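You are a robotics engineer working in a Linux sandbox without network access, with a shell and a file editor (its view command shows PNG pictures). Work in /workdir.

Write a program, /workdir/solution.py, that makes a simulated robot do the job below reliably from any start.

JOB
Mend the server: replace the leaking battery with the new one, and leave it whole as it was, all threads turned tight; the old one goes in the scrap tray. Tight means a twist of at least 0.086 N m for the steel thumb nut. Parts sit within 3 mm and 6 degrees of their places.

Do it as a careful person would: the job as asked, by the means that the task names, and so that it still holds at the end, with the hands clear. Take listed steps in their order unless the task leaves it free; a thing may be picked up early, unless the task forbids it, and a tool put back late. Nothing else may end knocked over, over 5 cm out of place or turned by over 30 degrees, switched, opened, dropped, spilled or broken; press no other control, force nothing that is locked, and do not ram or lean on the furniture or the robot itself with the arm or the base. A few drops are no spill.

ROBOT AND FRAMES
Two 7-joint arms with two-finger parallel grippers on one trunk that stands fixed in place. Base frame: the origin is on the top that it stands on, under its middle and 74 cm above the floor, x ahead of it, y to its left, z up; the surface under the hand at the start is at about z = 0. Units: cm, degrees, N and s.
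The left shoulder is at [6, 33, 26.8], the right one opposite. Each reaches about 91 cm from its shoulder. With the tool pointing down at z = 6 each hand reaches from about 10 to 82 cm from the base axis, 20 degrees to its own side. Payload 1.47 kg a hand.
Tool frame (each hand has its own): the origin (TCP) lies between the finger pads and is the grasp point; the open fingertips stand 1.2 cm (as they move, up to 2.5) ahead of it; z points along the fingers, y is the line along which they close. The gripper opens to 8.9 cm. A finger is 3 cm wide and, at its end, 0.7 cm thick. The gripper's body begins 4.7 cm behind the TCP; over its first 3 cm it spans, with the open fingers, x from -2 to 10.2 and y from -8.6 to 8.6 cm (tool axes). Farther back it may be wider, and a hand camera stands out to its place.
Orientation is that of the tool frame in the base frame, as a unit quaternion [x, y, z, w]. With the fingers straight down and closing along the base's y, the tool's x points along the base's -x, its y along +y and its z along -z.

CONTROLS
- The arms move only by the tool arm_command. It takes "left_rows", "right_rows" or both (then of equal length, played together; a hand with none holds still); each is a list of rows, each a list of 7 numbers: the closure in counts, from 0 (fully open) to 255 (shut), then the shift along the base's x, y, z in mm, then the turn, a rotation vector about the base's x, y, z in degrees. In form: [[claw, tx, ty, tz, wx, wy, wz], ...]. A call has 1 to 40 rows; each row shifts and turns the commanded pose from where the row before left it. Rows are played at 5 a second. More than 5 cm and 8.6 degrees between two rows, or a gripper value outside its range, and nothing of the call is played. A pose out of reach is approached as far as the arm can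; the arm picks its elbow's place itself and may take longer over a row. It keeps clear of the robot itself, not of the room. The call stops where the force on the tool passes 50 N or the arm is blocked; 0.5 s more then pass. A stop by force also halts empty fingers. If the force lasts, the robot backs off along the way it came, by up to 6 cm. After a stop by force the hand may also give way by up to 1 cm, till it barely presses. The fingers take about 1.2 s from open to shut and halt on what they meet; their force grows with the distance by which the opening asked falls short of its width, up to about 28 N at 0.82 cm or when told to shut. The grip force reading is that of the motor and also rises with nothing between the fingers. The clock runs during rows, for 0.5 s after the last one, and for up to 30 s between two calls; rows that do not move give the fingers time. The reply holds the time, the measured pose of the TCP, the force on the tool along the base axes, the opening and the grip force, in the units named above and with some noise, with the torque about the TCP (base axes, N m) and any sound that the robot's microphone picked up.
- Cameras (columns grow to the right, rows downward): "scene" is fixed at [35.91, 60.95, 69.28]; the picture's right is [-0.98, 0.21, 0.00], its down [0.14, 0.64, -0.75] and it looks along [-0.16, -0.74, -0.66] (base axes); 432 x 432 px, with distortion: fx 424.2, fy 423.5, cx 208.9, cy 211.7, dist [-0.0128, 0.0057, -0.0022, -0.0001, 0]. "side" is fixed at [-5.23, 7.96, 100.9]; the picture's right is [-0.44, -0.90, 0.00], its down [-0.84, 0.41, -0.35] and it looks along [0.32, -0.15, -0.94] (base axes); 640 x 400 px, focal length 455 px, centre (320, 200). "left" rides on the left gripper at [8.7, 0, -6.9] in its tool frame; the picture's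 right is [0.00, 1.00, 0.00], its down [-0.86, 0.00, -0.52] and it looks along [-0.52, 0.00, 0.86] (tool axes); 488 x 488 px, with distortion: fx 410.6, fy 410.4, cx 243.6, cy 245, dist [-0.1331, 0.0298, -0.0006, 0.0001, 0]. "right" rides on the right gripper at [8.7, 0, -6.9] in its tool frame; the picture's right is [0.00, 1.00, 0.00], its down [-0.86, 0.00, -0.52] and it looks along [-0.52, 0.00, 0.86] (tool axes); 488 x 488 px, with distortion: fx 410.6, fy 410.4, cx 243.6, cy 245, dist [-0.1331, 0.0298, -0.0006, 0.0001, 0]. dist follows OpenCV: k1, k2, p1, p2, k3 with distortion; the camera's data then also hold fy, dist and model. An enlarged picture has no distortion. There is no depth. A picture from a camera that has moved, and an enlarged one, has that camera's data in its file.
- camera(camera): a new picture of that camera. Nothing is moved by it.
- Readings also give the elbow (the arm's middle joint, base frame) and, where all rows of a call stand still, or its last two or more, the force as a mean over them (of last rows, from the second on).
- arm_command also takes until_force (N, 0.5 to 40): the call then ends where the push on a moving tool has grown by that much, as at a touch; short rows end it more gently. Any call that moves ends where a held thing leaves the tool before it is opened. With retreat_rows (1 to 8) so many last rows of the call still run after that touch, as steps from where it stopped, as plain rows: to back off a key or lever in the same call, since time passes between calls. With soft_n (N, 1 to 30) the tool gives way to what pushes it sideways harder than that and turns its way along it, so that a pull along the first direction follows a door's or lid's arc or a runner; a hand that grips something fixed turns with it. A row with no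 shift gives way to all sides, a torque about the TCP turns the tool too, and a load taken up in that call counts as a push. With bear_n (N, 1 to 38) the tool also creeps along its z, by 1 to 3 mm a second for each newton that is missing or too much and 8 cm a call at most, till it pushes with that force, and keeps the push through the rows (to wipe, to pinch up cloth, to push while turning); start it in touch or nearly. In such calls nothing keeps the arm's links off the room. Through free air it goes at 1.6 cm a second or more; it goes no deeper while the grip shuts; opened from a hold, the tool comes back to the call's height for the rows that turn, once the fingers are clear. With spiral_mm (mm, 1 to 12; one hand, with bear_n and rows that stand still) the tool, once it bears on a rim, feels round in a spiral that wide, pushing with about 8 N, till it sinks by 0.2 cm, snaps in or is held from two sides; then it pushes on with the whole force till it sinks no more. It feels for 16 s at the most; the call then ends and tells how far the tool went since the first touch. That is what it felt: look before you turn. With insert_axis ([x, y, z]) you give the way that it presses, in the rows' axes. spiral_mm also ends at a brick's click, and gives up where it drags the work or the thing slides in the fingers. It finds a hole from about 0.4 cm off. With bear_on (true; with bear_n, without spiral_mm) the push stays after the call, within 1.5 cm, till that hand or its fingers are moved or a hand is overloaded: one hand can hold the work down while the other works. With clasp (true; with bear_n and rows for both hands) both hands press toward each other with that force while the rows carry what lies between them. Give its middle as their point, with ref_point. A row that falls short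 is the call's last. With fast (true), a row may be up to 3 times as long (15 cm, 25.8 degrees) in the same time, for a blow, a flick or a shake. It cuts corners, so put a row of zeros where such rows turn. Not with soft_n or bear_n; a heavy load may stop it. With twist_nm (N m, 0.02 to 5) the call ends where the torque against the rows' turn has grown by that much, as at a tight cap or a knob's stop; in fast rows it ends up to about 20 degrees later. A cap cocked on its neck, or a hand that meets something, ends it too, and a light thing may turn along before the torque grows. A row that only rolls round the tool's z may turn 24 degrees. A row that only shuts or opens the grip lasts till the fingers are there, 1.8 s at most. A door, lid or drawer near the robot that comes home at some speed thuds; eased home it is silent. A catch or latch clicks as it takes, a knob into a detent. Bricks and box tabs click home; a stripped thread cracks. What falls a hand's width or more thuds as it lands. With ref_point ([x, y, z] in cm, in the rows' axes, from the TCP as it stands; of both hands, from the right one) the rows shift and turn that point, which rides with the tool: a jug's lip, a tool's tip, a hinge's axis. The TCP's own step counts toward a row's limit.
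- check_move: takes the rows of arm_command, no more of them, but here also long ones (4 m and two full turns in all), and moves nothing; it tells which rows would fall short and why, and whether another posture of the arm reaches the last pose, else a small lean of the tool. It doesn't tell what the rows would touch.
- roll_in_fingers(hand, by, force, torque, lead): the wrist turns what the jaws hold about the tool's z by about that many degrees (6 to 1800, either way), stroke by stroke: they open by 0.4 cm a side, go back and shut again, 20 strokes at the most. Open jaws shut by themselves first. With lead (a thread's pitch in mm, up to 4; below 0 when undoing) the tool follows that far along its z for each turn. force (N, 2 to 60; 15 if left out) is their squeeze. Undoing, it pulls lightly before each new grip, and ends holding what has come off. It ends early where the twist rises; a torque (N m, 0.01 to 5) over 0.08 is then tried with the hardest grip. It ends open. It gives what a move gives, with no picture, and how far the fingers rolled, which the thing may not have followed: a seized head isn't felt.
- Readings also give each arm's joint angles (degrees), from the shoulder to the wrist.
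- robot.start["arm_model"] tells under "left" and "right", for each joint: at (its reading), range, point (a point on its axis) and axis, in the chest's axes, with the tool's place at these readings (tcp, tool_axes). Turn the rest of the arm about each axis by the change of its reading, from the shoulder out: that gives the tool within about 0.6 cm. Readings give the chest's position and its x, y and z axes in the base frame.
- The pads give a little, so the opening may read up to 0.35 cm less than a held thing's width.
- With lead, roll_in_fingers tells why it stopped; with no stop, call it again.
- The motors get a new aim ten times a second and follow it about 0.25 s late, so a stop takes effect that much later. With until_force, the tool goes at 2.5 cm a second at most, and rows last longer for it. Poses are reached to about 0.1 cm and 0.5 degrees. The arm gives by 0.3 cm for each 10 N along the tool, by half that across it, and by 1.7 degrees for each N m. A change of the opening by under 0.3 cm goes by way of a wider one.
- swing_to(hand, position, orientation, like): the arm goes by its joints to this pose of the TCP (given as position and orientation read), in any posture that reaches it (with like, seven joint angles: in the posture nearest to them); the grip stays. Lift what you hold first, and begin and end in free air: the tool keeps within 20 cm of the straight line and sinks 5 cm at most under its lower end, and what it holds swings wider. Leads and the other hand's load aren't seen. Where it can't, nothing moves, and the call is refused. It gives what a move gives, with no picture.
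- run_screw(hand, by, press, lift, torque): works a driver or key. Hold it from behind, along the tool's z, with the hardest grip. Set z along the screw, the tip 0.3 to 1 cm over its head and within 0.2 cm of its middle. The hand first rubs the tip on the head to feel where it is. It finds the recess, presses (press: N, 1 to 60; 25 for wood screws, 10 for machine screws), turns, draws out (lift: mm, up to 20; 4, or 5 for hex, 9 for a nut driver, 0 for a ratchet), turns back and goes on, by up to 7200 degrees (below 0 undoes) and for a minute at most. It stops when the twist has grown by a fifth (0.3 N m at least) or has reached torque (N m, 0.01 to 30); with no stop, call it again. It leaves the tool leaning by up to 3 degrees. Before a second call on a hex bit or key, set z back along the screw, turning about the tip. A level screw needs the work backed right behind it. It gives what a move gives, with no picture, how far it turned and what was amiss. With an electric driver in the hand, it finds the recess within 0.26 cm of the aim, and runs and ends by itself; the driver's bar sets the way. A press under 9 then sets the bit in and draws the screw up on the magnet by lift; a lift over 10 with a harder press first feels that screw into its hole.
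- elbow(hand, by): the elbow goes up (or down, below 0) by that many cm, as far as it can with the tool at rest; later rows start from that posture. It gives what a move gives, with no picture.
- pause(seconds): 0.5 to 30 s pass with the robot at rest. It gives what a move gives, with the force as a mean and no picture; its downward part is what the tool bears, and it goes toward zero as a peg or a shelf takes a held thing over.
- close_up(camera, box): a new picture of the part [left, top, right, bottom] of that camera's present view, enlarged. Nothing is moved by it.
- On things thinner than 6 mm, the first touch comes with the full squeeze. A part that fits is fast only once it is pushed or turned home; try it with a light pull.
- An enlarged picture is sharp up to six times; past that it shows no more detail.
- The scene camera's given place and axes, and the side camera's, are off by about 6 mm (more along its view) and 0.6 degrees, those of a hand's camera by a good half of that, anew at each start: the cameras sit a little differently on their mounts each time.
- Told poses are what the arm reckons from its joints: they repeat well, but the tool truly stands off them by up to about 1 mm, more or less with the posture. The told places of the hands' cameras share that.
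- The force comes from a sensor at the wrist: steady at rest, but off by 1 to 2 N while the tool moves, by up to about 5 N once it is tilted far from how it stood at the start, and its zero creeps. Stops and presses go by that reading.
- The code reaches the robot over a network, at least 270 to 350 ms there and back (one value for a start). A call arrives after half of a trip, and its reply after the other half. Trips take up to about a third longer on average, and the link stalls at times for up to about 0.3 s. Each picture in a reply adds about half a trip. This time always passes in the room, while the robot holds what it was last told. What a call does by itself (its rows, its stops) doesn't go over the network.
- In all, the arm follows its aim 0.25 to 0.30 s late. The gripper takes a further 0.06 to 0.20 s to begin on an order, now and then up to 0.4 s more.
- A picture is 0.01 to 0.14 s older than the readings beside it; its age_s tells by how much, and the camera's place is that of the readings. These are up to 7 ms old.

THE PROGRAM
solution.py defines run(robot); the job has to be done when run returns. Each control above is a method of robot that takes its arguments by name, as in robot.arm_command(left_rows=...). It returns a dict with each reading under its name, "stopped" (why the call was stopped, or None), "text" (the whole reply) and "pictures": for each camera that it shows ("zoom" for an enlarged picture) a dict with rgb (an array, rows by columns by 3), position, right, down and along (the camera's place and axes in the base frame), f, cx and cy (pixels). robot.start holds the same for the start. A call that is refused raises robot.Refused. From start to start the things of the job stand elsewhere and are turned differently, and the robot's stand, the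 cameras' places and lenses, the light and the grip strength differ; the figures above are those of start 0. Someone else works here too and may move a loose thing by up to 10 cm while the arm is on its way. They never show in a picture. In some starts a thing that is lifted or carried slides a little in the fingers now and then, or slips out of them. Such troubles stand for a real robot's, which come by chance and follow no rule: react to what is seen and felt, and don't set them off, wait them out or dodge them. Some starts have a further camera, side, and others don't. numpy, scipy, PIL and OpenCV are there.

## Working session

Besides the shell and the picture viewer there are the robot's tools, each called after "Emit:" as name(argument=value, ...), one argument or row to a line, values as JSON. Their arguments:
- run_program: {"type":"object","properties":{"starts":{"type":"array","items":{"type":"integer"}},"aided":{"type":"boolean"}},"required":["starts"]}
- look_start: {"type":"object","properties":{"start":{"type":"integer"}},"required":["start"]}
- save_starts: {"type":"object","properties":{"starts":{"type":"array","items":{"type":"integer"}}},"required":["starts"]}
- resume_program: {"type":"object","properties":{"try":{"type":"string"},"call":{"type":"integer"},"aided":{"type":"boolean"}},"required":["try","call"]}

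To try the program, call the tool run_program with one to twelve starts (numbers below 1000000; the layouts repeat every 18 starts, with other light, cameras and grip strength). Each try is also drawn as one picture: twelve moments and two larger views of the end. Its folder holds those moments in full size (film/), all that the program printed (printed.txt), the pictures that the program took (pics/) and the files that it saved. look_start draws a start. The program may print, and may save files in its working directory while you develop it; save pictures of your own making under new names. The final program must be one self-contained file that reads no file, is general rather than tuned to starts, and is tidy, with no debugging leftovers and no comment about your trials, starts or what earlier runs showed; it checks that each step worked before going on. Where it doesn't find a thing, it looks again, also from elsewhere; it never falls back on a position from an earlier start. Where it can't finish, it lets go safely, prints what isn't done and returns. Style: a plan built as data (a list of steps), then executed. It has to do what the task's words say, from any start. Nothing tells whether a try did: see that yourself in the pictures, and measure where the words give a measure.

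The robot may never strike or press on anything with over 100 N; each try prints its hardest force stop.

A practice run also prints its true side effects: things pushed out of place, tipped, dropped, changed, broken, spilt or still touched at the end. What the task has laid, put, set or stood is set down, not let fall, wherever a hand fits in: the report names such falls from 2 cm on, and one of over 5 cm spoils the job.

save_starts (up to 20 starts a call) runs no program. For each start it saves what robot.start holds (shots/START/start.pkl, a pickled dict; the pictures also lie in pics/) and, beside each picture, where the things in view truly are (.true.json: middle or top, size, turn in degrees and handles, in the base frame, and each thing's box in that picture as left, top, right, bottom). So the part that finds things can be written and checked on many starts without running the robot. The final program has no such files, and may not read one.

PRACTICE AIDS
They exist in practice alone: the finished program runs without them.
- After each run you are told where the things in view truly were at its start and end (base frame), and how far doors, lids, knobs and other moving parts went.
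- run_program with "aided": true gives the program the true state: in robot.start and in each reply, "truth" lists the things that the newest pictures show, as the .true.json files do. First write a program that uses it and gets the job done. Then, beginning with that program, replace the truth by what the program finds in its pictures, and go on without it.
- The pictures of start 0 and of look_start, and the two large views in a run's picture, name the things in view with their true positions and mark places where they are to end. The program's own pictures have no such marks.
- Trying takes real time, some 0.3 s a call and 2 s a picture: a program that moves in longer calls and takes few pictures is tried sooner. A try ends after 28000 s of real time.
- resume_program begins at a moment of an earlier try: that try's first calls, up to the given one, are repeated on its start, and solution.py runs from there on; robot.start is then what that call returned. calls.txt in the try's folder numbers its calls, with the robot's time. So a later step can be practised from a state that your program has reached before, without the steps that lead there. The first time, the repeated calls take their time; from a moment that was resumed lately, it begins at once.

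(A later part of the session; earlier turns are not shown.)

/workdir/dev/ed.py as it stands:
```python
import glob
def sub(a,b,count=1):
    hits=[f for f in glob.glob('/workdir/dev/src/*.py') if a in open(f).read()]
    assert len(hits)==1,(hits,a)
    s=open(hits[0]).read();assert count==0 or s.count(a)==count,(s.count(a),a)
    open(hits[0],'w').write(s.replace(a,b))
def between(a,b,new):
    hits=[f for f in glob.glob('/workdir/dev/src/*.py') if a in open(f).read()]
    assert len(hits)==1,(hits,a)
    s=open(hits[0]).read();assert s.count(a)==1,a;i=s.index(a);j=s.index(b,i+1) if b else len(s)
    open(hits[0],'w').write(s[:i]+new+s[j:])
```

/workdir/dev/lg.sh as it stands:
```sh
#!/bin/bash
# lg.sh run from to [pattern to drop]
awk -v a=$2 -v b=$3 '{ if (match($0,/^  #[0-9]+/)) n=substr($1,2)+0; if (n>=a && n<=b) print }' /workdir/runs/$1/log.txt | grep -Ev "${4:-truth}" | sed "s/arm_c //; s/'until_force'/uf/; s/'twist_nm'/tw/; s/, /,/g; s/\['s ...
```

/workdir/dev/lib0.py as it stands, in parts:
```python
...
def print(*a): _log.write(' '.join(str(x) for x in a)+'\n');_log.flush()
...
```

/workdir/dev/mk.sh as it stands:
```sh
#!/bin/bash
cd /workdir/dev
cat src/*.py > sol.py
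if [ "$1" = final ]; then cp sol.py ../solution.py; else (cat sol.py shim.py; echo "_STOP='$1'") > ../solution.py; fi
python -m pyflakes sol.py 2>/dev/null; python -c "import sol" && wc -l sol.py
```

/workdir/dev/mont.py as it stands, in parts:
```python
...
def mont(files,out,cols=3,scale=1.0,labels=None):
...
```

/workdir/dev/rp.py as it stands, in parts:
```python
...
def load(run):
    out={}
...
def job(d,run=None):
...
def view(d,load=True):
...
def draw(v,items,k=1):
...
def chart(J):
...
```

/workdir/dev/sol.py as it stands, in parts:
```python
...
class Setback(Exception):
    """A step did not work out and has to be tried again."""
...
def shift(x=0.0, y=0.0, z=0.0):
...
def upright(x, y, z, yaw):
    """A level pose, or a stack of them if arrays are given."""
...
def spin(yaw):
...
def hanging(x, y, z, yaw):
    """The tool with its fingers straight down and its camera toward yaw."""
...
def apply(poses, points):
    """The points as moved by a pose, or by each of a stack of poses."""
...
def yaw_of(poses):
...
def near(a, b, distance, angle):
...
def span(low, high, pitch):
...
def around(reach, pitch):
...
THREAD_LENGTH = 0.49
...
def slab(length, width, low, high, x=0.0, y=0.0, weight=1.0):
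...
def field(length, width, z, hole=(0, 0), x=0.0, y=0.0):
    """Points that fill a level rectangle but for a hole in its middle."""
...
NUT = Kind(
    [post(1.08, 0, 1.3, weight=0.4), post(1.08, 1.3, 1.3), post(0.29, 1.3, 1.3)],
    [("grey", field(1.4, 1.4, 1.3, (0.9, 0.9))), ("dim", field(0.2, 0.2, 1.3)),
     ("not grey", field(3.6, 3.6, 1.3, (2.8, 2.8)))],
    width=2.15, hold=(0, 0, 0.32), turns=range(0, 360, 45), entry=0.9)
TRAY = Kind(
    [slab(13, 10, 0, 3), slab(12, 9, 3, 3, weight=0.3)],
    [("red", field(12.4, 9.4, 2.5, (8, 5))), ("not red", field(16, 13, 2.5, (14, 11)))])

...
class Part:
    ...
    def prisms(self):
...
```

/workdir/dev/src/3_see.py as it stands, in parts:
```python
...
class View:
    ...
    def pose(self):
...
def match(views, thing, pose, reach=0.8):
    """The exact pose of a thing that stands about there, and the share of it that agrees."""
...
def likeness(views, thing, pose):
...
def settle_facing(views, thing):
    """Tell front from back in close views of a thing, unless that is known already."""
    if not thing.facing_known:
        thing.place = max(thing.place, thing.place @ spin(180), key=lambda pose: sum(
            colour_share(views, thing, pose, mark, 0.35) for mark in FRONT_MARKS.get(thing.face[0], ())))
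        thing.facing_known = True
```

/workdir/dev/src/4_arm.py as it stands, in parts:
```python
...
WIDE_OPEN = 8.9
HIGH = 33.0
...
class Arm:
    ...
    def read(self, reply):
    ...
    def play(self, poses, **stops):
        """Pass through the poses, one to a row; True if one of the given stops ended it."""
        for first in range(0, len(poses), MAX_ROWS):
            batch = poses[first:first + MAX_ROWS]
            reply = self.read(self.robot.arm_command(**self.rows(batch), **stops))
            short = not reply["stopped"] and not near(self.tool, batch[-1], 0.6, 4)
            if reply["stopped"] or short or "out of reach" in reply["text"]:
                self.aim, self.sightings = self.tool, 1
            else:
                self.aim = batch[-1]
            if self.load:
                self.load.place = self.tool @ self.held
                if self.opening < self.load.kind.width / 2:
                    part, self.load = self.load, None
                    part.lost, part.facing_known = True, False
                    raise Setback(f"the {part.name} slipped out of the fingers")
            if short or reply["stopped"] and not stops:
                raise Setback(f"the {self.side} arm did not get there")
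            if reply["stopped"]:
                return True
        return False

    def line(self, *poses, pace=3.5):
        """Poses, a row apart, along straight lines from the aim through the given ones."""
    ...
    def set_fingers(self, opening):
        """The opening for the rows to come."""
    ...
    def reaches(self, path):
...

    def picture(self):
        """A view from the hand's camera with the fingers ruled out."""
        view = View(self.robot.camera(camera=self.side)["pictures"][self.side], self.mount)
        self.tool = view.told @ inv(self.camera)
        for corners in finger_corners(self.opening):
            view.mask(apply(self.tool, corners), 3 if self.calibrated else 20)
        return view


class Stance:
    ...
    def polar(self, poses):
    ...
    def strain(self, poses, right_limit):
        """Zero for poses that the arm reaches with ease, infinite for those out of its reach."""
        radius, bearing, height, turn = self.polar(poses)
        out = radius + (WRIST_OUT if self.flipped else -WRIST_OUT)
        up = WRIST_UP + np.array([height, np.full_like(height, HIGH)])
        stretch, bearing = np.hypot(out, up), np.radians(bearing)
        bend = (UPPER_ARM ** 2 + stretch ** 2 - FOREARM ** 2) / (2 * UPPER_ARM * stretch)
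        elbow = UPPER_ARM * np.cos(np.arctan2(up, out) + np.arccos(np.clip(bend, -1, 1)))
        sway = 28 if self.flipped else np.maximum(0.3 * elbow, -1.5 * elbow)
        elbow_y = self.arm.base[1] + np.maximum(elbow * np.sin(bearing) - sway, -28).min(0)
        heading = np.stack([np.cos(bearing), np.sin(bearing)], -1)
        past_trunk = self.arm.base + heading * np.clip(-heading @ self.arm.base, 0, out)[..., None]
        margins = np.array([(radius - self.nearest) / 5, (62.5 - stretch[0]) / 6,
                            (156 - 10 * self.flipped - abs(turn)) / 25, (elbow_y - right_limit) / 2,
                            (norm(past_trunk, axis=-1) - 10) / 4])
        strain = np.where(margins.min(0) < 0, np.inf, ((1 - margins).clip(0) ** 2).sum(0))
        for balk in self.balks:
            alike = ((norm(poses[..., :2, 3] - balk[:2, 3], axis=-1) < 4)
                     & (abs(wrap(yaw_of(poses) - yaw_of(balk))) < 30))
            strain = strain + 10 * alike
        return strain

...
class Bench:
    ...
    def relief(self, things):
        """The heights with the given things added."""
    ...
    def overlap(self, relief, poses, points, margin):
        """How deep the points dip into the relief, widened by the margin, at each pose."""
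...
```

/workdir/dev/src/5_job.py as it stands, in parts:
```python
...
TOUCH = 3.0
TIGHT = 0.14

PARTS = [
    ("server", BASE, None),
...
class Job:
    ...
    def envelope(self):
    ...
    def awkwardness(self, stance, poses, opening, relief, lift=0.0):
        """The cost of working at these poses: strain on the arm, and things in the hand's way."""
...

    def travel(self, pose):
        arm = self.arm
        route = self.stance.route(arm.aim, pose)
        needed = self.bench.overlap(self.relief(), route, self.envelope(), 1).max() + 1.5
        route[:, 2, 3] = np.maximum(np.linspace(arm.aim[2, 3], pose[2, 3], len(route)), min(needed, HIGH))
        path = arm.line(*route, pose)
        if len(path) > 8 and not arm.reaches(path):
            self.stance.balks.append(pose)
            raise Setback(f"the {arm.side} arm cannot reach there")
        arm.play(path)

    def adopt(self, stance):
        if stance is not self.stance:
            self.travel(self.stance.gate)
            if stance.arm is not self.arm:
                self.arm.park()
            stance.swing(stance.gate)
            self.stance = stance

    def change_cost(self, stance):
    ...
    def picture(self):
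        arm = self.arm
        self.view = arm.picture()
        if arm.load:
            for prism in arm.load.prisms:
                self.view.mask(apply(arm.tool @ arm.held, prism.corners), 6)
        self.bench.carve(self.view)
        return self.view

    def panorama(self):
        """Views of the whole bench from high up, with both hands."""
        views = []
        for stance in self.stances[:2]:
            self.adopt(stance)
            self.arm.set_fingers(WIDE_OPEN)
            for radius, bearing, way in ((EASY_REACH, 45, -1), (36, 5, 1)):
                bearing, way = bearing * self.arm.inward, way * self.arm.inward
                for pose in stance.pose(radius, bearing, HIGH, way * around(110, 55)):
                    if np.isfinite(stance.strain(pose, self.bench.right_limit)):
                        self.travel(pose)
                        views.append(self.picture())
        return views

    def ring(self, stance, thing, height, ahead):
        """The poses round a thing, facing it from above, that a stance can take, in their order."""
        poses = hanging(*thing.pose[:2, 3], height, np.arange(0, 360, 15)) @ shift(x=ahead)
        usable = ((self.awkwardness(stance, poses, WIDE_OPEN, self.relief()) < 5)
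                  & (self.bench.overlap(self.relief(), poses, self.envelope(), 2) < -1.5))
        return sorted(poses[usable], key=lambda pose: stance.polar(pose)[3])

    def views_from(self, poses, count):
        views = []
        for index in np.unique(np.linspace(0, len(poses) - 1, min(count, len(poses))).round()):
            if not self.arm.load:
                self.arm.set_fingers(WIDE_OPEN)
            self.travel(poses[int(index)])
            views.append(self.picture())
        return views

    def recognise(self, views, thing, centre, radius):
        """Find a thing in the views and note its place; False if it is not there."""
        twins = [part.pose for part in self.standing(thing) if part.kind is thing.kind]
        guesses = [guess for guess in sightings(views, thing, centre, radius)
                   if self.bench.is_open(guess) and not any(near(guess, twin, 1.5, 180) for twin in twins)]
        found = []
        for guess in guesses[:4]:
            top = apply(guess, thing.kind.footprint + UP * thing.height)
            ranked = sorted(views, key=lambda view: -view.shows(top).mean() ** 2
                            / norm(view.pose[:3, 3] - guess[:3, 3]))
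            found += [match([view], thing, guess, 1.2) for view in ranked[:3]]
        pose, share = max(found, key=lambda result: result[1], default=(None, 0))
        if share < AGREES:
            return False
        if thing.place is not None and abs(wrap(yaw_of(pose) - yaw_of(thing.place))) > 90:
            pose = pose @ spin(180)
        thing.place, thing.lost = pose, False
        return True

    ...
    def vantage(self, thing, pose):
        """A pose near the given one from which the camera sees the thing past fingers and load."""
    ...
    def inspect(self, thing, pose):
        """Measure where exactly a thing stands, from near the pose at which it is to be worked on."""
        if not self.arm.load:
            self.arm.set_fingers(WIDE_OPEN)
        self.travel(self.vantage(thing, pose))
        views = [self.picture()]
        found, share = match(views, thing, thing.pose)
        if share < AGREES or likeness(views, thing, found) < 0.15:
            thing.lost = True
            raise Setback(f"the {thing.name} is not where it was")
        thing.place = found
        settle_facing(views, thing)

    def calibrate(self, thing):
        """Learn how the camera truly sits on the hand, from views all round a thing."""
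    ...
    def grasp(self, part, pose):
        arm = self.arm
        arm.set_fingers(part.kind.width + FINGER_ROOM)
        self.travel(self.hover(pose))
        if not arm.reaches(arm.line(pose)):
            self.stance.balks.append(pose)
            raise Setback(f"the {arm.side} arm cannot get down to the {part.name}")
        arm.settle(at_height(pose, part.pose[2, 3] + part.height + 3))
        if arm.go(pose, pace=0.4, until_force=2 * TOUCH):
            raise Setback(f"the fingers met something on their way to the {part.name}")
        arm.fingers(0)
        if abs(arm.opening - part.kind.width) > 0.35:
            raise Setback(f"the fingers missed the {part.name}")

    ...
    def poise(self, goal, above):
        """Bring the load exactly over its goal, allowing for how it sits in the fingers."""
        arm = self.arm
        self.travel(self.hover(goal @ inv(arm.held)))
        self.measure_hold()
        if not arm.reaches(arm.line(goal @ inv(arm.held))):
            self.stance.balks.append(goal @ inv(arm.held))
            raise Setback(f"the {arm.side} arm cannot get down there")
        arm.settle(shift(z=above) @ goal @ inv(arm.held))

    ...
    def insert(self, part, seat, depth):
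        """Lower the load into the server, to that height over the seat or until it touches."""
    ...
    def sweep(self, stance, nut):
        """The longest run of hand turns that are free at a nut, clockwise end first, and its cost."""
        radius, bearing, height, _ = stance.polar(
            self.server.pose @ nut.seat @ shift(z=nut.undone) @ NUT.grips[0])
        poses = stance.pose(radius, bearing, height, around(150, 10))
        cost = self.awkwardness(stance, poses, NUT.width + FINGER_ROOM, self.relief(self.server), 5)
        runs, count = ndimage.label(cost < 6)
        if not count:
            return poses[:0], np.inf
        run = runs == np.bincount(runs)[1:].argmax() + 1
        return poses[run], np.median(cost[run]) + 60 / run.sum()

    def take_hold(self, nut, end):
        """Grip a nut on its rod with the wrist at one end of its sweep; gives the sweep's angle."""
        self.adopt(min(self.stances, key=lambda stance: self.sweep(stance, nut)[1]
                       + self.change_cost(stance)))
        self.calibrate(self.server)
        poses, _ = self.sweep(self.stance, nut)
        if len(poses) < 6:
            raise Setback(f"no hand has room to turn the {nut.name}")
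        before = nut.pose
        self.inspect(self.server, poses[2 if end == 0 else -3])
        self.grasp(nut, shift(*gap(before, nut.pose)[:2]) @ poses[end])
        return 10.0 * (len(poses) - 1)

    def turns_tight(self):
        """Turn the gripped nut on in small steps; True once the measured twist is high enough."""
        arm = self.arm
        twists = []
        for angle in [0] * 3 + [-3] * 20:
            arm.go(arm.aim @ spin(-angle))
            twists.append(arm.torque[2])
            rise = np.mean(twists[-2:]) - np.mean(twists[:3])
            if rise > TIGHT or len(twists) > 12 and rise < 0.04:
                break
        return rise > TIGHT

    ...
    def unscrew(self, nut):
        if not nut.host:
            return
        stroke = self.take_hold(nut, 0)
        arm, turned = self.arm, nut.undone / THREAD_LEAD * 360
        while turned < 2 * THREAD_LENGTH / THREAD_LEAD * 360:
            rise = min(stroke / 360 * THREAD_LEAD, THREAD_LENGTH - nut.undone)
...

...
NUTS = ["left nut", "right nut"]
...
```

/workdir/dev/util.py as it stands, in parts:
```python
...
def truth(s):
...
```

```bash
cd /workdir/dev; ./lg.sh 017_start14 284 293 | cut -c1-330; echo; ./lg.sh 017_start9 240 242;  W=300 ./lg.sh 017_start9 339 341; echo; W=300 ./lg.sh 017_start0 262 270; echo;  ./lg.sh 017_start11 52 58 'truth|fit v[0-9]* P2 |sightings'; python - <<'E'
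from rp import *
ims=[]
for r,n in (('017_start14',287),('017_start9',242),('017_start0',264)):
    d=load(r)[n];v=view(d);J=job(d);o=draw(v,[(J.tray.pose,J.tray.prisms)]);o[v.clear==0]//=2;ims.append(o)
mont(ims,'../view/a.png',4,.8)
E
```

```text
  #284 t562 l 4 {uf: 5} <24.81 15.68 5.43 y-86.5 t0.1,0.2> w 3.67 F [-0.1,-0.2,-1.1] Tz -0.01 q [51,-22,-10,172,-7,30,-39] el [3,38,56]  
 > inspect scrap tray <25.20 -25.11 3.69 y-26.9 t-0.1,0.2>
  #286 t568 l 24  <23.36 -28.68 14.91 y-27.2 t-0.2,0.3> w 3.67 F [0.6,-0.4,-1.3] Tz -0.01 q [72,37,3,77,-2,65,48] el [12,12,47]  
 = fit v287 P2 <24.31 -25.09 0.00 y154.9 t0.0,0.0> -> (<24.37 -25.07 -0.01 y154.7 t-0.0,0.0> 0.46) 
 = colour_share v287 scrap tray <24.37 -25.07 -0.01 y154.7 t-0.0,0.0> -> 0.00 
!! SETBACK the scrap tray is not where it was
 > recover
  #288 t570 l 1  <23.37 -28.66 14.89 y-27.2 t-0.2,0.2> w 3.67 F [0.5,-0.6,-1.0] Tz -0.01 q [72,38,3,77,-2,65,48] el [12,12,47]  
 > find scrap tray
 > adopt leftN
  #290 t577 l 31  <20.25 -20.19 27.08 y134.8 t-0.1,0.0> w 3.67 F [0.5,-0.3,-1.3] Tz -0.01 q [45,17,35,92,-10,74,-143] el [13,22,54]  
  #292 CHECK left hand would fall short: row 7,8 (row 7: the arm would meet the other arm; short by 0.8 cm and 7.0 degrees; no clear posture reaches the last pose from here; it does with the tool turn
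!! SETBACK the left arm cannot reach there
 > recover
  #293 t579 l 1  <20.25 -20.19 27.04 y134.8 t-0.1,0.0> w 3.67 F [0.2,-0.8,-1.0] Tz -0.01 q [45,17,35,92,-10,74,-143] el [13,22,54]  
 > find scrap tray
 > adopt leftN

  #241 t525 l 23  <18.34 -12.96 14.90 y-37.3 t-0.1,0.0> w 3.67 F [-0.4,0.2,-1.0] Tz 0.01 q [62,7,14,123,-2,51,39] el [9,25,55]  
 = fit v242 P2 <16.12 -15.60 0.00 y143.4 t0.0,0.0> -> (<16.12 -15.62 -0.03 y143.1 t0.0,-0.0> 0.57) 
 = colour_share v242 scrap tray <16.12 -15.62 -0.03 y143.1 t0.0,-0.0> -> 0.00 
!! SETBACK the scrap tray is not where it was
 > recover
  #340 t672 l 9  <16.00 -1.23 4.80 y-0.7 t0.2,-0.2> w 3.67 F [-0.6,0.5,-1.3] Tz 0.01 q [62,0,11,152,0,28,73] el [7,28,56]  
!! SETBACK the left arm did not get there

  #263 t544 l 15  <28.16 -25.47 14.82 y171.5 t-0.0,-0.3> w 3.72 F [0.3,0.0,-0.8] Tz 0.0 q [54,36,21,82,-14,65,-112] el [17,15,48]  
 = fit v264 P2 <27.45 -28.93 0.00 y171.0 t0.0,0.0> -> (<27.48 -28.99 0.02 y170.8 t0.0,0.0> 0.58) 
 = colour_share v264 scrap tray <27.48 -28.99 0.02 y170.8 t0.0,0.0> -> 0.00 
!! SETBACK the scrap tray is not where it was
 > recover
  #265 t546 l 1  <28.14 -25.48 14.88 y171.5 t-0.0,-0.3> w 3.72 F [0.5,-0.1,-0.6] Tz 0.01 q [54,36,21,82,-14,65,-111] el [17,15,48]  
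 > find scrap tray
 > adopt leftN
  #267 t549 l 9  <22.63 -24.45 26.97 y135.3 t-0.2,0.2> w 3.67 F [0.5,-0.1,-0.2] Tz 0.0 q [52,27,31,77,-14,79,-143] el [15,18,51]  
  #269 t551 l 8  <21.08 -27.13 26.93 y160.5 t-0.1,-0.1> w 3.67 F [0.0,-0.6,-0.5] Tz 0.0 q [59,33,26,68,-14,82,-116] el [14,15,49]  ['left hand out of reach,approached as far as the arm can: row 6 (row 6: the arm would meet the other arm; short by 0.5 cm and 4.0 degrees)']
!! SETBACK the left arm did not get there
 > recover
  #270 t552 l 1  <21.09 -27.13 26.95 y161.1 t-0.1,-0.1> w 3.67 F [0.4,-0.2,-0.6] Tz 0.0 q [59,33,26,68,-14,82,-116] el [14,15,49]  
 > find scrap tray
 > adopt leftN

 = fit v37 P45 <21.50 -37.00 0.00 y84.0 t0.0,0.0> -> (<21.52 -37.06 0.01 y85.6 t-0.0,-0.0> 0.66) 
 = fit v12 P45 <21.55 -36.49 0.00 y88.4 t0.0,0.0> -> (<21.39 -36.25 0.03 y84.6 t-0.0,-0.0> 0.70) 
 = fit v6 P45 <22.76 -38.55 0.00 y75.8 t0.0,0.0> -> (<22.76 -38.55 0.00 y75.8 t0.0,0.0> 0.00) 
 = fit v9 P45 <40.48 -44.88 0.00 y67.3 t0.0,0.0> -> (<40.50 -44.83 0.00 y66.0 t0.0,-0.0> 0.29) 
 = fit v6 P45 <39.70 -44.01 0.00 y81.0 t0.0,0.0> -> (<39.66 -44.21 0.00 y80.7 t-0.0,-0.0> 0.20) 
 = fit v12 P45 <42.51 -45.48 0.00 y67.5 t0.0,0.0> -> (<42.60 -45.26 -0.00 y69.2 t0.0,0.0> 0.18) 
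 = fit v37 P45 <28.94 -42.98 0.00 y158.0 t0.0,0.0> -> (<29.03 -43.10 -0.00 y158.4 t0.0,-0.0> 0.25) 
 = fit v9 P45 <28.20 -43.27 0.00 y158.8 t0.0,0.0> -> (<28.21 -43.35 0.00 y155.2 t-0.0,0.0> 0.29) 
 = fit v12 P45 <26.18 -40.15 0.00 y177.1 t0.0,0.0> -> (<26.30 -40.29 -0.00 y178.5 t-0.0,0.0> 0.38) 
 = fit v46 P45 <4.36 40.11 0.00 y82.7 t0.0,0.0> -> (<4.45 39.99 0.00 y84.1 t-0.0,-0.0> 0.16) 
 = fit v31 P45 <2.75 40.31 0.00 y67.4 t0.0,0.0> -> (<3.27 40.24 -0.00 y68.7 t0.0,-0.0> 0.08) 
 = fit v18 P45 <1.74 41.77 0.00 y66.8 t0.0,0.0> -> (<2.10 41.24 -0.00 y70.6 t-0.0,-0.0> 0.18) 
 > adopt leftN
 > calibrate server
  #54 t100 l 34  <24.86 -30.24 23.66 y60.0 t-0.4,0.2> w 8.88 F [-0.2,-0.2,0.5] Tz 0.0 q [75,41,-4,56,2,82,132] el [12,11,45]  
  #56 t103 l 6  <23.27 -29.44 23.63 y75.2 t-0.2,0.1> w 8.88 F [0.0,0.1,0.2] Tz 0.0 q [78,38,-6,63,3,80,148] el [11,11,47]  
 = fit v55 P45 <21.34 -36.83 0.00 y84.6 t0.0,0.0> -> (<21.33 -36.66 0.01 y85.4 t-0.0,-0.0> 0.58) 
 = fit v57 P45 <21.34 -36.84 0.00 y84.6 t0.0,0.0> -> (<21.44 -36.69 0.02 y85.2 t0.0,-0.0> 0.57) 
!! SETBACK the views of the server do not agree
 > recover
  #58 t105 l 1  <23.28 -29.45 23.63 y75.0 t-0.3,0.0> w 8.88 F [-0.1,0.0,0.0] Tz 0.0 q [78,38,-6,63,3,80,148] el [11,11,47]  
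```

View /workdir/view/a.png

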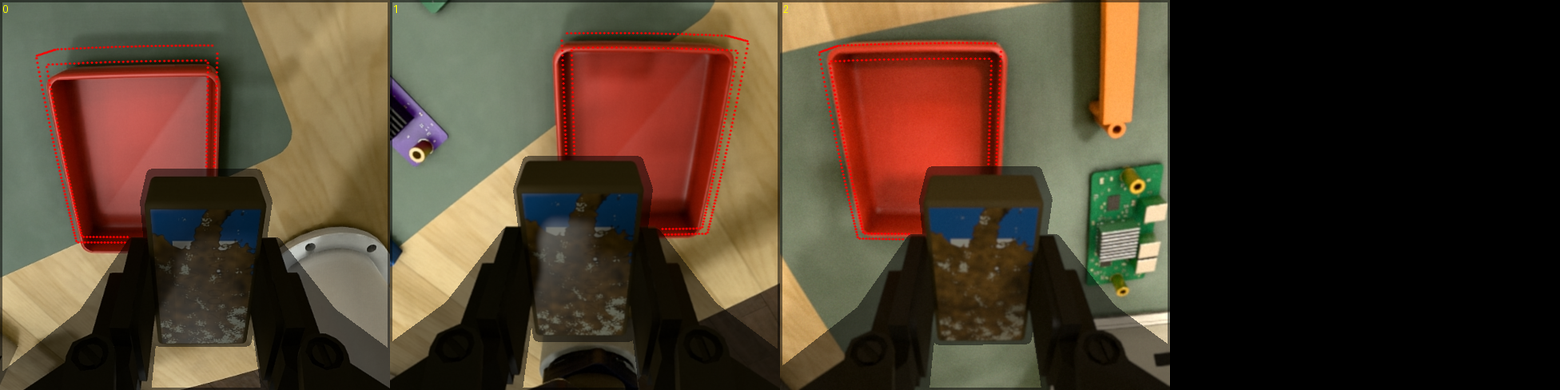

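```bash
cd /workdir/dev; grep -n '^340\|^ *340' ../runs/017_start9/calls.txt | cut -c1-700; ./lg.sh 017_start9 338 339 | tail -4; grep limit ../runs/017_start11/log.txt; python - <<'E'
from rp import *
ims=[]
r='017_start11';D=load(r);d=D[55];J=job(d,r);print(J.bench.right_limit)
st=J.stances[2]
for n in NUTS:
    nut=J.parts[n]
    radius, bearing, height, _ = st.polar(nut.pose@NUT.grips[0]);poses=st.pose(radius,bearing,height,around(150,10))
    print(radius,bearing,st.strain(poses,J.bench.right_limit),J.awkwardness(st,poses,3.5,J.relief(J.server),5))
ims.append(cv2.resize(chart(J),None,fx=2,fy=2,interpolation=0)[:,250:])
for r,n,s in (('017_start14',287,14),('017_start9',242,9),('017_start0',264,0)):
    d=load(r)[n];v=view(d);J=job(d);T=truth(s)['scrap tray'];o=draw(v,[(upright(0,0,99,0),J.tray.prisms),(upright(*T['centre'][:2],0,T['yaw']),J.tray.prisms[:1])]);ims.append(o);print(T)
mont(ims,'../view/a.png',4,.8)
E
```

```text
340:340 672.3 s arm_command
 > give_up
 = choose leaking battery -> (2.01 leftN <-0.00 0.06 3.41 y-0.3 t0.0,-0.2> <16.00 -1.41 0.00 y0.0 t0.0,0.0>) 
 > set_down leaking battery <16.00 -1.41 0.00 y0.0 t0.0,0.0>
 > poise <16.00 -1.41 0.00 y0.0 t0.0,0.0> 2.20
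limit -82.0
-82.0
17.241520859323263 -30.38185477547476 [ inf 0.7  0.25 0.12 0.12 0.12 0.12 0.12 0.12 0.12 0.12 0.12 0.12 0.12 0.12 0.12 0.12 0.12 0.12 0.12 0.12 0.12 0.12 0.12 0.12 0.12 0.12 0.12 0.25 0.7   inf] [ inf 0.7  0.25 0.12 0.12 0.12 0.12 0.12 0.12 0.12 0.12 0.12 0.12 1.12 1.12 1.12 1.12 1.12 1.12 0.12 0.12 0.12 0.12 0.12 0.12 0.12 0.12 0.12 0.25 0.7   inf]
16.072397358374154 7.976619674316452 [ inf 0.92 0.47 0.34 0.34 0.34 0.34 0.34 0.34 0.34 0.34 0.34 0.34 0.34 0.34 0.34 0.34 0.34 0.34 0.34 0.34 0.34 0.34 0.34 0.34 0.34 0.34 0.34 0.47 0.92  inf] [  inf  0.92  0.47  0.34  0.34  0.34  0.34  0.34  0.34  0.34  0.34  1.34  1.34 41.34 41.34  1.34 41.34  1.34  1.34  1.34  0.34  0.34  0.34  0.34  0.34  0.34  0.34  0.34  0.47  0.92   inf]
{'name': 'scrap tray', 'top': [24.1, -24.8, 0.3], 'size': [12.0, 9.0], 'yaw': -27.0, 'centre': [24.1, -24.8, 0.3]}
{'name': 'scrap tray', 'top': [16.0, -15.5, 0.3], 'size': [13.0, 10.0, 3.0], 'yaw': -37.0, 'centre': [16.0, -15.5, 1.5], 'tilt': 0, 'foot_top_z': [0.0, 3.0], 'box': [251, 310, 319, 378]}
{'name': 'scrap tray', 'top': [27.4, -28.9, 0.3], 'size': [13.0, 10.0, 3.0], 'yaw': -9.0, 'centre': [27.4, -28.9, 1.5], 'tilt': 0, 'foot_top_z': [0.0, 3.0], 'box': [-12, 99, -7, 127]}
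```

View /workdir/view/a.png

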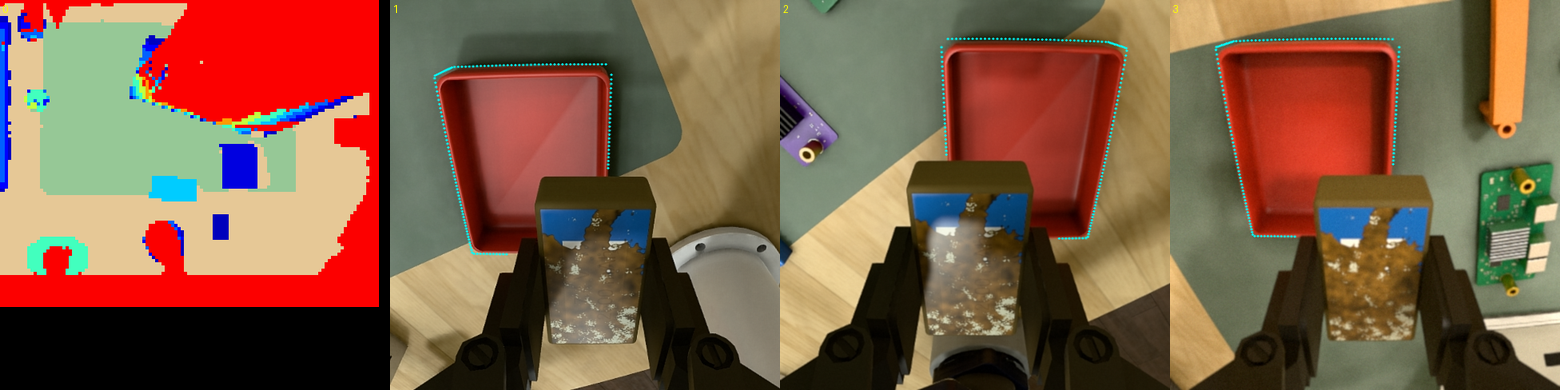

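```bash
cd /workdir/dev; python - <<'E'
from ed import *
sub('''    [slab(13, 10, 0, 3), slab(12, 9, 3, 3, weight=0.3)],
    [("red", field(12.4, 9.4, 2.5, (8, 5))), ("not red", field(16, 13, 2.5, (14, 11)))])''',
'''    [slab(12.7, 9.7, 0, 2.9), slab(12.1, 9.1, 2.9, 2.9, weight=0.2)],
    [("red", field(12.2, 9.2, 2.9, (8, 5))), ("not red", field(16, 13, 2.9, (14, 11)))])''')
sub("facing_known","examined",0) if False else None
import glob
for f in glob.glob('src/*.py'):
    s=open(f).read();open(f,'w').write(s.replace('facing_known','examined'))
sub("found, share = match(views, thing, thing.pose)\n","found, share = match(views, thing, thing.pose, 0.8 if thing.examined else 1.6)\n")
between("        poses = hanging(*thing.pose[:2, 3], height, np.arange","    def recognise",'''        poses = hanging(*thing.pose[:2, 3], height, np.arange(0, 360, 15)) @ shift(x=ahead)
        bearing = stance.polar(thing.pose)[1]
        poses = np.array([spin(bearing) @ shift(x=out) @ spin(-bearing) @ poses for out in (0, -4, 4, -8, 8)])
        usable = ((self.awkwardness(stance, poses, WIDE_OPEN, self.relief()) < 3)
                  & (self.bench.overlap(self.relief(), poses, self.envelope(), 2) < -1.5))
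        poses = poses[usable.argmax(0), range(poses.shape[1])][usable.any(0)]
        return sorted(poses, key=lambda pose: stance.polar(pose)[3])

    def views_from(self, poses, count):
        """Views from so many of the poses, spread evenly, as far as the arm gets to them."""
        views = []
        for index in np.unique(np.linspace(0, len(poses) - 1, min(count, len(poses))).round()):
            if self.arm.reaches(self.way_to(poses[int(index)])):
                views.append(self.view_from(poses[int(index)]))
        return views

''')
between("    def travel(self, pose):","    def adopt",'''    def way_to(self, pose):
        """The poses that lead there, a row apart, over whatever stands between."""
        arm = self.arm
        route = self.stance.route(arm.aim, pose)
        needed = min(self.bench.overlap(self.relief(), route, self.envelope(), 1).max() + 1.5, HIGH)
        route[:, 2, 3] = np.maximum(np.linspace(arm.aim[2, 3], pose[2, 3], len(route)), needed)
        return arm.line(*route, pose)

    def travel(self, pose):
        path = self.way_to(pose)
        self.require(path)
        self.arm.play(path)

    def require(self, path):
        if not self.arm.reaches(path):
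            self.stance.balks.append(path[-1])
            raise Setback(f"the {self.arm.side} arm cannot reach there")

''')
between("    def picture(self):\n        arm = self.arm\n","        self.view = arm.picture()",'''    def view_from(self, pose):
        arm = self.arm
        if not arm.load:
            arm.set_fingers(WIDE_OPEN)
        self.travel(pose)
''')
sub('''                        self.travel(pose)
                        views.append(self.picture())
''','''                        views.append(self.view_from(pose))
''')
sub('''            self.adopt(stance)
            self.arm.set_fingers(WIDE_OPEN)
''','''            self.adopt(stance)
''')
sub('''        if not self.arm.load:
            self.arm.set_fingers(WIDE_OPEN)
        self.travel(self.vantage(thing, pose))
        views = [self.picture()]
''','''        views = [self.view_from(self.vantage(thing, pose))]
''')
sub('''        if not arm.reaches(arm.line(pose)):
            self.stance.balks.append(pose)
            raise Setback(f"the {arm.side} arm cannot get down to the {part.name}")
''','''        self.require(arm.line(pose))
''')
sub('''        if not arm.reaches(arm.line(goal @ inv(arm.held))):
            self.stance.balks.append(goal @ inv(arm.held))
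            raise Setback(f"the {arm.side} arm cannot get down there")
''','''        self.require(arm.line(goal @ inv(arm.held)))
''')
sub("not near(self.tool, batch[-1], 0.6, 4)","not near(self.tool, batch[-1], 1.5, 8)")
sub('''                            (norm(past_trunk, axis=-1) - 10) / 4])''','''                            (norm(past_trunk, axis=-1) - 10) / 4, (from_other_arm.min(-1) - 13) / 4])''')
sub('''        margins = np.array([(radius''','''        hand = apply(poses, [(0, 0, 0), self.arm.camera[:3, 3]])[..., :2]
        from_other_arm = norm(hand - self.arm.base * (1, -1), axis=-1)
        margins = np.array([(radius''')
between("    def take_hold(self, nut, end):","    def turns_tight",'''    def stroke(self, nut, way):
        """The pose to begin turning a nut at (way is 1 to undo it), and how far the hand can turn."""
        poses = list(self.sweep(self.stance, nut)[0][::way])
        while poses and not self.arm.reaches(self.way_to(poses[0])):
            del poses[0]
        while poses and not self.arm.reaches(self.way_to(poses[0]) + poses):
            del poses[-1]
        if len(poses) < 6:
            self.stance.balks += poses
            raise Setback(f"the {self.arm.side} hand has no room to turn the {nut.name}")
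        return poses[0], SWEEP_STEP * (len(poses) - 1)

    def take_hold(self, nut, way):
        """Grip a nut on its rod, ready to turn it that way; gives the angle of a stroke."""
        self.adopt(min(self.stances, key=lambda stance: self.sweep(stance, nut)[1]
                       + self.change_cost(stance)))
        self.calibrate(self.server)
        pose, angle = self.stroke(nut, way)
        grip = inv(nut.pose) @ pose
        self.inspect(self.server, pose @ spin(-20 * way))
        self.grasp(nut, nut.pose @ grip)
        return angle

''')
sub("around(150, 10))","around(150, SWEEP_STEP))")
sub("TIGHT = 0.14\n","TIGHT = 0.14\nSWEEP_STEP = 10.0\n")
sub("stroke = self.take_hold(nut, 0)","stroke = self.take_hold(nut, 1)")
sub('''        poses, _ = self.sweep(self.stance, nut)
        if len(poses) < 6:
            raise Setback(f"the hand has no room to turn the {nut.name}")
        self.insert(nut, nut.seat @ spin(yaw_of(poses[-1] @ arm.held) - yaw_of(self.server.pose)),
                    THREAD_LENGTH)
        turns = span(0, -10.0 * (len(poses) - 1), 8)
''','''        pose, angle = self.stroke(nut, -1)
        self.insert(nut, nut.seat @ spin(yaw_of(pose @ arm.held) - yaw_of(self.server.pose)), THREAD_LENGTH)
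        turns = span(0, -angle, 8)
''')
E
./mk.sh ""; python - <<'E'
from rp import *
for r,n,s in (('017_start14',287,14),('017_start9',242,9),('017_start0',264,0)):
    d=load(r)[n];v=view(d);J=job(d);T=truth(s)['scrap tray'];p,sh=match([v],J.tray,J.tray.pose,1.6);print(f(p),sh,T['centre'],T['yaw'],likeness([v],J.tray,p))
E
```

```text
1435 sol.py
<24.21 -24.84 -0.00 y154.2 t0.0,0.0> 0.5634255203733408 [24.1, -24.8, 0.3] -27.0 1.0
<15.73 -15.53 0.03 y143.5 t-0.0,0.0> 0.5470628925631315 [16.0, -15.5, 1.5] -37.0 0.99527687
<27.30 -29.13 0.06 y170.9 t-0.0,0.0> 0.6603715974696578 [27.4, -28.9, 1.5] -9.0 0.8091792
```

Emit:
run_program(
  starts=[14,9,11,0],
  aided=true,
)

```text
start 14: the program ran to its end; ended at 1203 s after 673 calls; force stops 0; side effects: none; picture: runs/018_start14/film.png
truly, at the start (base frame, cm): server base middle [24.8, 15.7, 4.4], turned -86.0 degrees; new battery middle [34.3, -1.2, 1.0], turned 92.0 degrees; main board middle [24.8, 15.7, 4.9], turned -86.0 degrees; server cover middle [24.8, 15.7, 5.7], turned -86.0 degrees; steel thumb nut middle [24.5, 21.2, 8.5], turned -86.0 degrees; steel thumb nut middle [25.2, 10.2, 8.5], turned -86.0 degrees; scrap tray top [24.1, -24.8, 0.3], turned -27.0 degrees; server leaflet middle [51.0, 1.6, 13.3], turned -92.0 degrees; coffee mug middle [47.1, 47.0, 4.8], turned 168.0 degrees
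truly, at the end (base frame, cm): server base middle [24.6, 15.3, 4.4], turned -92.0 degrees; new battery middle [24.5, 15.2, 2.0], turned -92.0 degrees; main board middle [24.5, 15.2, 4.9], turned -92.0 degrees; drive board middle [24.5, 15.2, 6.8], turned -92.0 degrees; server cover middle [24.5, 15.2, 5.7], turned -92.0 degrees; steel thumb nut middle [24.7, 20.8, 8.5], turned 94.0 degrees; steel thumb nut middle [24.4, 9.8, 8.5], turned 131.0 degrees; leaking battery middle [24.1, -24.9, 1.4], turned -27.0 degrees; scrap tray top [24.1, -24.8, 0.3], turned -27.0 degrees; server leaflet middle [51.0, 1.6, 13.3], turned -92.0 degrees; scrap tray middle [24.1, -24.8, 1.5], turned -27.0 degrees
The server is mended.
setbacks: [] cpu 23 wall 1514

start 9: the program ran to its end; ended at 1218 s after 632 calls; force stops 0; side effects: none; picture: runs/018_start9/film.png
truly, at the start (base frame, cm): server base middle [31.7, 22.6, 4.4], turned -78.0 degrees; new battery middle [21.7, 9.7, 1.0], turned 83.0 degrees; main board middle [31.7, 22.6, 4.9], turned -78.0 degrees; server cover middle [31.7, 22.6, 5.7], turned -78.0 degrees; steel thumb nut middle [30.6, 28.0, 8.5], turned -78.0 degrees; steel thumb nut middle [32.8, 17.2, 8.5], turned -78.0 degrees; scrap tray top [16.0, -15.5, 0.3], turned -37.0 degrees; server leaflet middle [52.6, 15.7, 13.3], turned -96.0 degrees; coffee mug middle [47.0, 57.0, 4.8], turned 168.0 degrees; scrap tray middle [16.0, -15.5, 1.5], turned -37.0 degrees
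truly, at the end (base frame, cm): server base middle [31.2, 22.4, 4.4], turned -78.0 degrees; new battery middle [31.2, 22.4, 2.0], turned -78.0 degrees; main board middle [31.2, 22.4, 4.9], turned -78.0 degrees; server cover middle [31.3, 22.5, 5.7], turned -78.0 degrees; steel thumb nut middle [30.1, 27.8, 8.5], turned 133.0 degrees; steel thumb nut middle [32.4, 17.0, 8.5], turned 96.0 degrees; leaking battery middle [16.0, -15.7, 1.4], turned -37.0 degrees; scrap tray top [16.0, -15.5, 0.3], turned -37.0 degrees; server leaflet middle [52.6, 15.7, 13.3], turned -96.0 degrees; scrap tray middle [16.0, -15.5, 1.5], turned -37.0 degrees
The server is mended.
setbacks: ['#196 the drive board slipped out of the fingers', '#217 the drive board is not where it was'] cpu 22 wall 1488

start 11: the program ran to its end; ended at 698 s after 400 calls; force stops 0; side effects: none; picture: runs/018_start11/film.png
truly, at the start (base frame, cm): server base middle [21.6, -36.3, 4.4], turned -95.0 degrees; new battery middle [9.9, -50.8, 1.0], turned 177.0 degrees; main board middle [21.6, -36.3, 4.9], turned -95.0 degrees; server cover middle [21.6, -36.3, 5.7], turned -95.0 degrees; steel thumb nut middle [22.1, -30.8, 8.5], turned -95.0 degrees; steel thumb nut middle [21.0, -41.8, 8.5], turned -95.0 degrees; leaking battery middle [21.6, -36.3, 2.0], turned -95.0 degrees; scrap tray top [28.7, -56.6, 0.3], turned 9.0 degrees; coffee mug middle [47.0, 7.0, 4.8], turned 168.0 degrees; scrap tray middle [28.7, -56.6, 1.5], turned 9.0 degrees
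truly, at the end (base frame, cm): server base middle [21.5, -36.3, 4.4], turned -95.0 degrees; new battery middle [9.9, -50.8, 1.0], turned 177.0 degrees; main board middle [21.5, -36.3, 4.9], turned -95.0 degrees; server cover middle [21.5, -36.3, 5.7], turned -95.0 degrees; steel thumb nut middle [24.0, -22.4, 0.7], turned 116.0 degrees; steel thumb nut middle [21.0, -41.8, 8.5], turned -95.0 degrees; leaking battery middle [21.5, -36.3, 2.0], turned -95.0 degrees; scrap tray top [28.7, -56.6, 0.3], turned 9.0 degrees; coffee mug middle [47.0, 7.0, 4.8], turned 168.0 degrees
Stopped: the views of the server do not agree. Not done: unscrew the right nut; lay the right nut aside; lay the cover aside; lay the drive board aside; lay the main board aside; lay the battery clamp aside; put the leaking battery in the scrap tray; put in the new battery; put back the battery clamp; put back the main board; put back the drive board; put back the cover; start the left nut on its rod; tighten the left nut; start the right nut on its rod; tighten the right nut; take the hands clear.
setbacks: ['#98 the left arm cannot reach there', '#174 the views of the server do not agree', '#211 the views of the server do not agree', '#248 the views of the server do not agree', '#285 the views of the server do not agree', '#322 the views of the server do not agree', '#359 the views of the server do not agree', '#396 the views of the server do not agree'] cpu 21 wall 692

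start 0: the program ran to its end; ended at 1394 s after 813 calls; force stops 0; side effects: none; picture: runs/018_start0/film.png
truly, at the start (base frame, cm): server base middle [16.5, -2.4, 4.4], turned -122.0 degrees; new battery middle [34.8, -3.1, 1.0], turned 162.0 degrees; server cover middle [16.5, -2.4, 5.7], turned -122.0 degrees; steel thumb nut middle [19.4, 2.3, 8.5], turned -122.0 degrees; steel thumb nut middle [13.6, -7.1, 8.5], turned -122.0 degrees; scrap tray top [27.4, -28.9, 0.3], turned -9.0 degrees; scrap tray middle [27.4, -28.9, 1.5], turned -9.0 degrees; server leaflet middle [60.4, 0.4, 13.3], turned -95.0 degrees
truly, at the end (base frame, cm): server base middle [16.6, -2.5, 4.4], turned -123.0 degrees; new battery middle [16.6, -2.6, 2.0], turned -123.0 degrees; server cover middle [16.5, -2.5, 5.7], turned -123.0 degrees; steel thumb nut middle [19.6, 2.1, 8.5], turned 89.0 degrees; steel thumb nut middle [9.0, -11.7, 0.7], turned -97.0 degrees; leaking battery middle [27.9, -29.2, 1.4], turned -8.0 degrees; scrap tray top [27.4, -28.9, 0.3], turned -9.0 degrees; server leaflet middle [60.4, 0.4, 13.3], turned -95.0 degrees
Stopped: the fingers missed the right nut. Not done: tighten the right nut; take the hands clear.
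setbacks: ['#409 the main board is not where it was', '#710 the fingers met something on their way to the right nut', '#723 the fingers met something on their way to the right nut', '#747 the left arm did not get there', '#762 the fingers missed the right nut', '#777 the fingers missed the right nut', '#793 the fingers missed the right nut', '#809 the fingers missed the right nut'] cpu 26 wall 1614
```

```bash
cd /workdir/dev; grep -E '^== STEP|HOLD|= lower|= sits|= turns|SETB' ../runs/018_start14/log.txt | sed 's/<[^>]*>//' | cut -c1-110 | tail -52;  n=$(grep 'STEP tighten the right' ../runs/018_start14/log.txt | awk '{print $NF}'); ./lg.sh 018_start14 $((n+22)) 673 | sed 's/ q \[.*\] *\(STOP.\{30\}\)\?.*/ \1/; s/ t[-0-9.]*,[-0-9.]*>/>/' | cut -c1-120
```

```text
 = lower  -0.90 -> 0.00 
== STEP lay the battery clamp aside call 274
 = HOLD battery clamp  change [-0.01 -0.08 -0.02  0.01 -0.6  -0.14] True
 = lower  -0.90 -> -0.05 
== STEP put the leaking battery in the scrap tray call 295
 = HOLD leaking battery  change [-0.12 -0.01 -0.01 -0.01  0.23  0.09] True
 = lower  -0.90 -> 0.00 
== STEP put in the new battery call 321
 = HOLD new battery  change [-0.07  0.01  0.    0.01  0.03  0.  ] True
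 = lower  -0.40 -> 0.39 
 = lower  -0.40 6.00 -> 0.02 
 = sits new battery -> True 
== STEP put back the battery clamp call 350
 = HOLD battery clamp  change [ 0.01 -0.05  0.02 -0.02 -0.44  0.49] True
 = lower  -0.40 -> 0.08 
 = sits battery clamp -> True 
== STEP put back the main board call 381
 = HOLD main board  change [ 0.11 -0.03  0.01  0.09 -0.16 -0.06] True
 = lower  -0.40 -> 4.58 
 = lower  -0.40 6.00 -> 0.00 
 = sits main board -> True 
== STEP put back the drive board call 411
 = HOLD drive board  change [ 0.02 -0.03  0.05  0.    0.08 -0.08] True
 = lower  -0.40 -> 2.41 
 = lower  -0.40 6.00 -> 2.38 
 = HOLD drive board  change [-0.01 -0.    0.02  0.   -0.06 -0.05] True
 = lower  -0.40 -> 2.39 
 = lower  -0.40 6.00 -> 2.34 
 = HOLD drive board  change [-0.   -0.    0.01 -0.01 -0.04 -0.02] True
 = lower  -0.40 -> 2.63 
 = lower  -0.40 6.00 -> 2.63 
 = HOLD drive board  change [-0.01 -0.    0.    0.01  0.05 -0.  ] True
 = lower  -0.40 -> -0.11 
 = sits drive board -> True 
== STEP put back the cover call 478
 = HOLD cover  change [-0.02 -0.04 -0.03  0.06 -0.14 -0.1 ] True
 = lower  -0.40 -> 0.81 
 = lower  -0.40 6.00 -> 0.09 
 = sits cover -> True 
== STEP start the left nut on its rod call 508
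 = HOLD left nut  change [-0.09 -0.06 -0.03 -0.06  1.   -0.05] True
 = lower  0.09 -> 0.54 
== STEP tighten the left nut call 540
 = turns_tight -> True 
 = sits left nut -> True 
== STEP start the right nut on its rod call 593
 = HOLD right nut  change [-0.03 -0.1  -0.04  0.    0.06  0.03] True
 = lower  0.09 -> 0.51 
== STEP tighten the right nut call 620
 = turns_tight -> True 
 = sits right nut -> True 
== STEP take the hands clear call 671
  #642 t1148 r 15  <24.35 9.72 10.81 y-143.4> w 3.0 F [0.3,0.4,0.0] Tz 0.02 
  #643 t1152 r 15 {tw: 0.09} <24.41 9.77 10.75 y-83.8> w 2.2 F [2.5,-1.0,1.0] Tz 0.0 
  #644 t1156 r 15  <24.41 9.81 10.75 y-143.9> w 3.08 F [0.0,0.4,0.1] Tz 0.02 
  #645 t1161 r 15 {tw: 0.09} <24.41 9.77 10.69 y-84.1> w 2.15 F [1.0,0.6,0.5] Tz 0.0 
  #646 t1165 r 15  <24.34 9.77 10.68 y-143.8> w 3.08 F [0.0,0.3,0.3] Tz 0.01 
  #647 t1168 r 15 {tw: 0.09} <24.36 9.86 10.69 y127.5> w 2.08 F [0.5,0.7,0.3] Tz -0.03 STOP in row 8 (right hand): the t
  #648 t1169 r 1  <24.36 9.86 10.68 y127.5> w 3.0 F [0.1,0.4,0.2] Tz 0.01 
  #649 t1170 r 1  <24.36 9.86 10.69 y127.7> w 3.0 F [0.2,0.4,0.1] Tz 0.01 
  #650 t1172 r 6  <24.34 9.85 10.65 y-143.5> w 3.0 F [0.1,0.4,0.1] Tz 0.01 
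  #651 t1174 r 1  <24.38 9.83 10.65 y-143.6> w 2.2 F [0.2,0.1,0.5] Tz 0.01 
  #652 t1175 r 1  <24.38 9.83 10.65 y-143.6> w 2.2 F [0.3,0.3,0.4] Tz 0.02 
  #653 t1176 r 1  <24.38 9.83 10.65 y-143.6> w 2.2 F [0.0,0.3,0.6] Tz 0.01 
  #654 t1177 r 1  <24.38 9.83 10.65 y-143.6> w 2.2 F [0.2,0.4,0.5] Tz 0.0 
  #655 t1178 r 1  <24.38 9.82 10.65 y-146.4> w 2.2 F [0.5,0.9,0.1] Tz 0.13 
  #656 t1179 r 1  <24.38 9.82 10.65 y-149.4> w 2.2 F [0.3,0.4,0.1] Tz 0.08 
  #657 t1180 r 1  <24.38 9.82 10.65 y-152.6> w 2.15 F [0.1,-0.3,0.9] Tz 0.03 
  #658 t1181 r 1  <24.38 9.82 10.65 y-155.8> w 2.15 F [-0.2,0.7,0.6] Tz 0.04 
  #659 t1182 r 1  <24.38 9.82 10.64 y-158.8> w 2.12 F [-0.2,0.7,0.5] Tz -0.02 
  #660 t1183 r 1  <24.38 9.82 10.64 y-161.5> w 2.12 F [0.3,0.4,0.6] Tz 0.07 
  #661 t1184 r 1  <24.38 9.82 10.64 y-164.6> w 2.08 F [0.3,0.0,0.5] Tz 0.14 
  #662 t1186 r 1  <24.38 9.82 10.64 y-167.3> w 2.08 F [0.2,0.1,0.4] Tz 0.13 
  #663 t1186 r 1  <24.37 9.82 10.64 y-170.2> w 2.08 F [0.4,-0.8,0.7] Tz 0.13 
  #664 t1188 r 1  <24.37 9.82 10.64 y-173.1> w 2.12 F [0.1,0.5,0.4] Tz 0.17 
  #665 t1189 r 1  <24.37 9.82 10.64 y-176.3> w 2.12 F [-0.6,-0.9,1.3] Tz 0.16 
 = turns_tight -> True 
  #666 t1190 r 1  <24.37 9.82 10.64 y-176.4> w 3.05 F [0.2,0.0,0.3] Tz 0.02 
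  #667 t1191 r 1  <24.39 9.66 10.61 y-176.4> w 4.35 F [-0.4,-3.7,1.1] Tz 0.01 
  #668 t1192 r 2  <24.35 9.82 14.40 y-176.4> w 4.45 F [0.2,0.2,0.9] Tz 0.01 
 > inspect server <24.36 9.81 0.00 y-176.9>
  #670 t1196 r 6  <24.14 13.80 14.38 y-176.4> w 8.75 F [0.2,0.0,0.7] Tz 0.01 
 = fit v671 P46 <24.46 15.31 0.00 y-92.8> -> (<24.52 15.26 0.00 y-91.8 t-0.1,-0.0> 0.58) 
 = colour_share v671 server <24.52 15.26 0.00 y-91.8> -> 0.98 
 = fit v671 P3 <24.34 9.76 7.80 y-91.8> -> (<24.41 9.81 7.87 y-91.9 t-0.2,0.2> 0.66) 
 = sits right nut -> True 
== STEP take the hands clear call 671
  #673 t1202 r 25  <35.71 -3.36 32.94 y45.5> w 8.75 F [-0.2,-0.1,0.6] Tz 0.01 
mounts [array([ 0.39,-0.  ,-0.09,-0.46,-0.05,-0.05]),array([-0.36,-0.13, 0.12,-0.02, 0.17,-0.11])]
```

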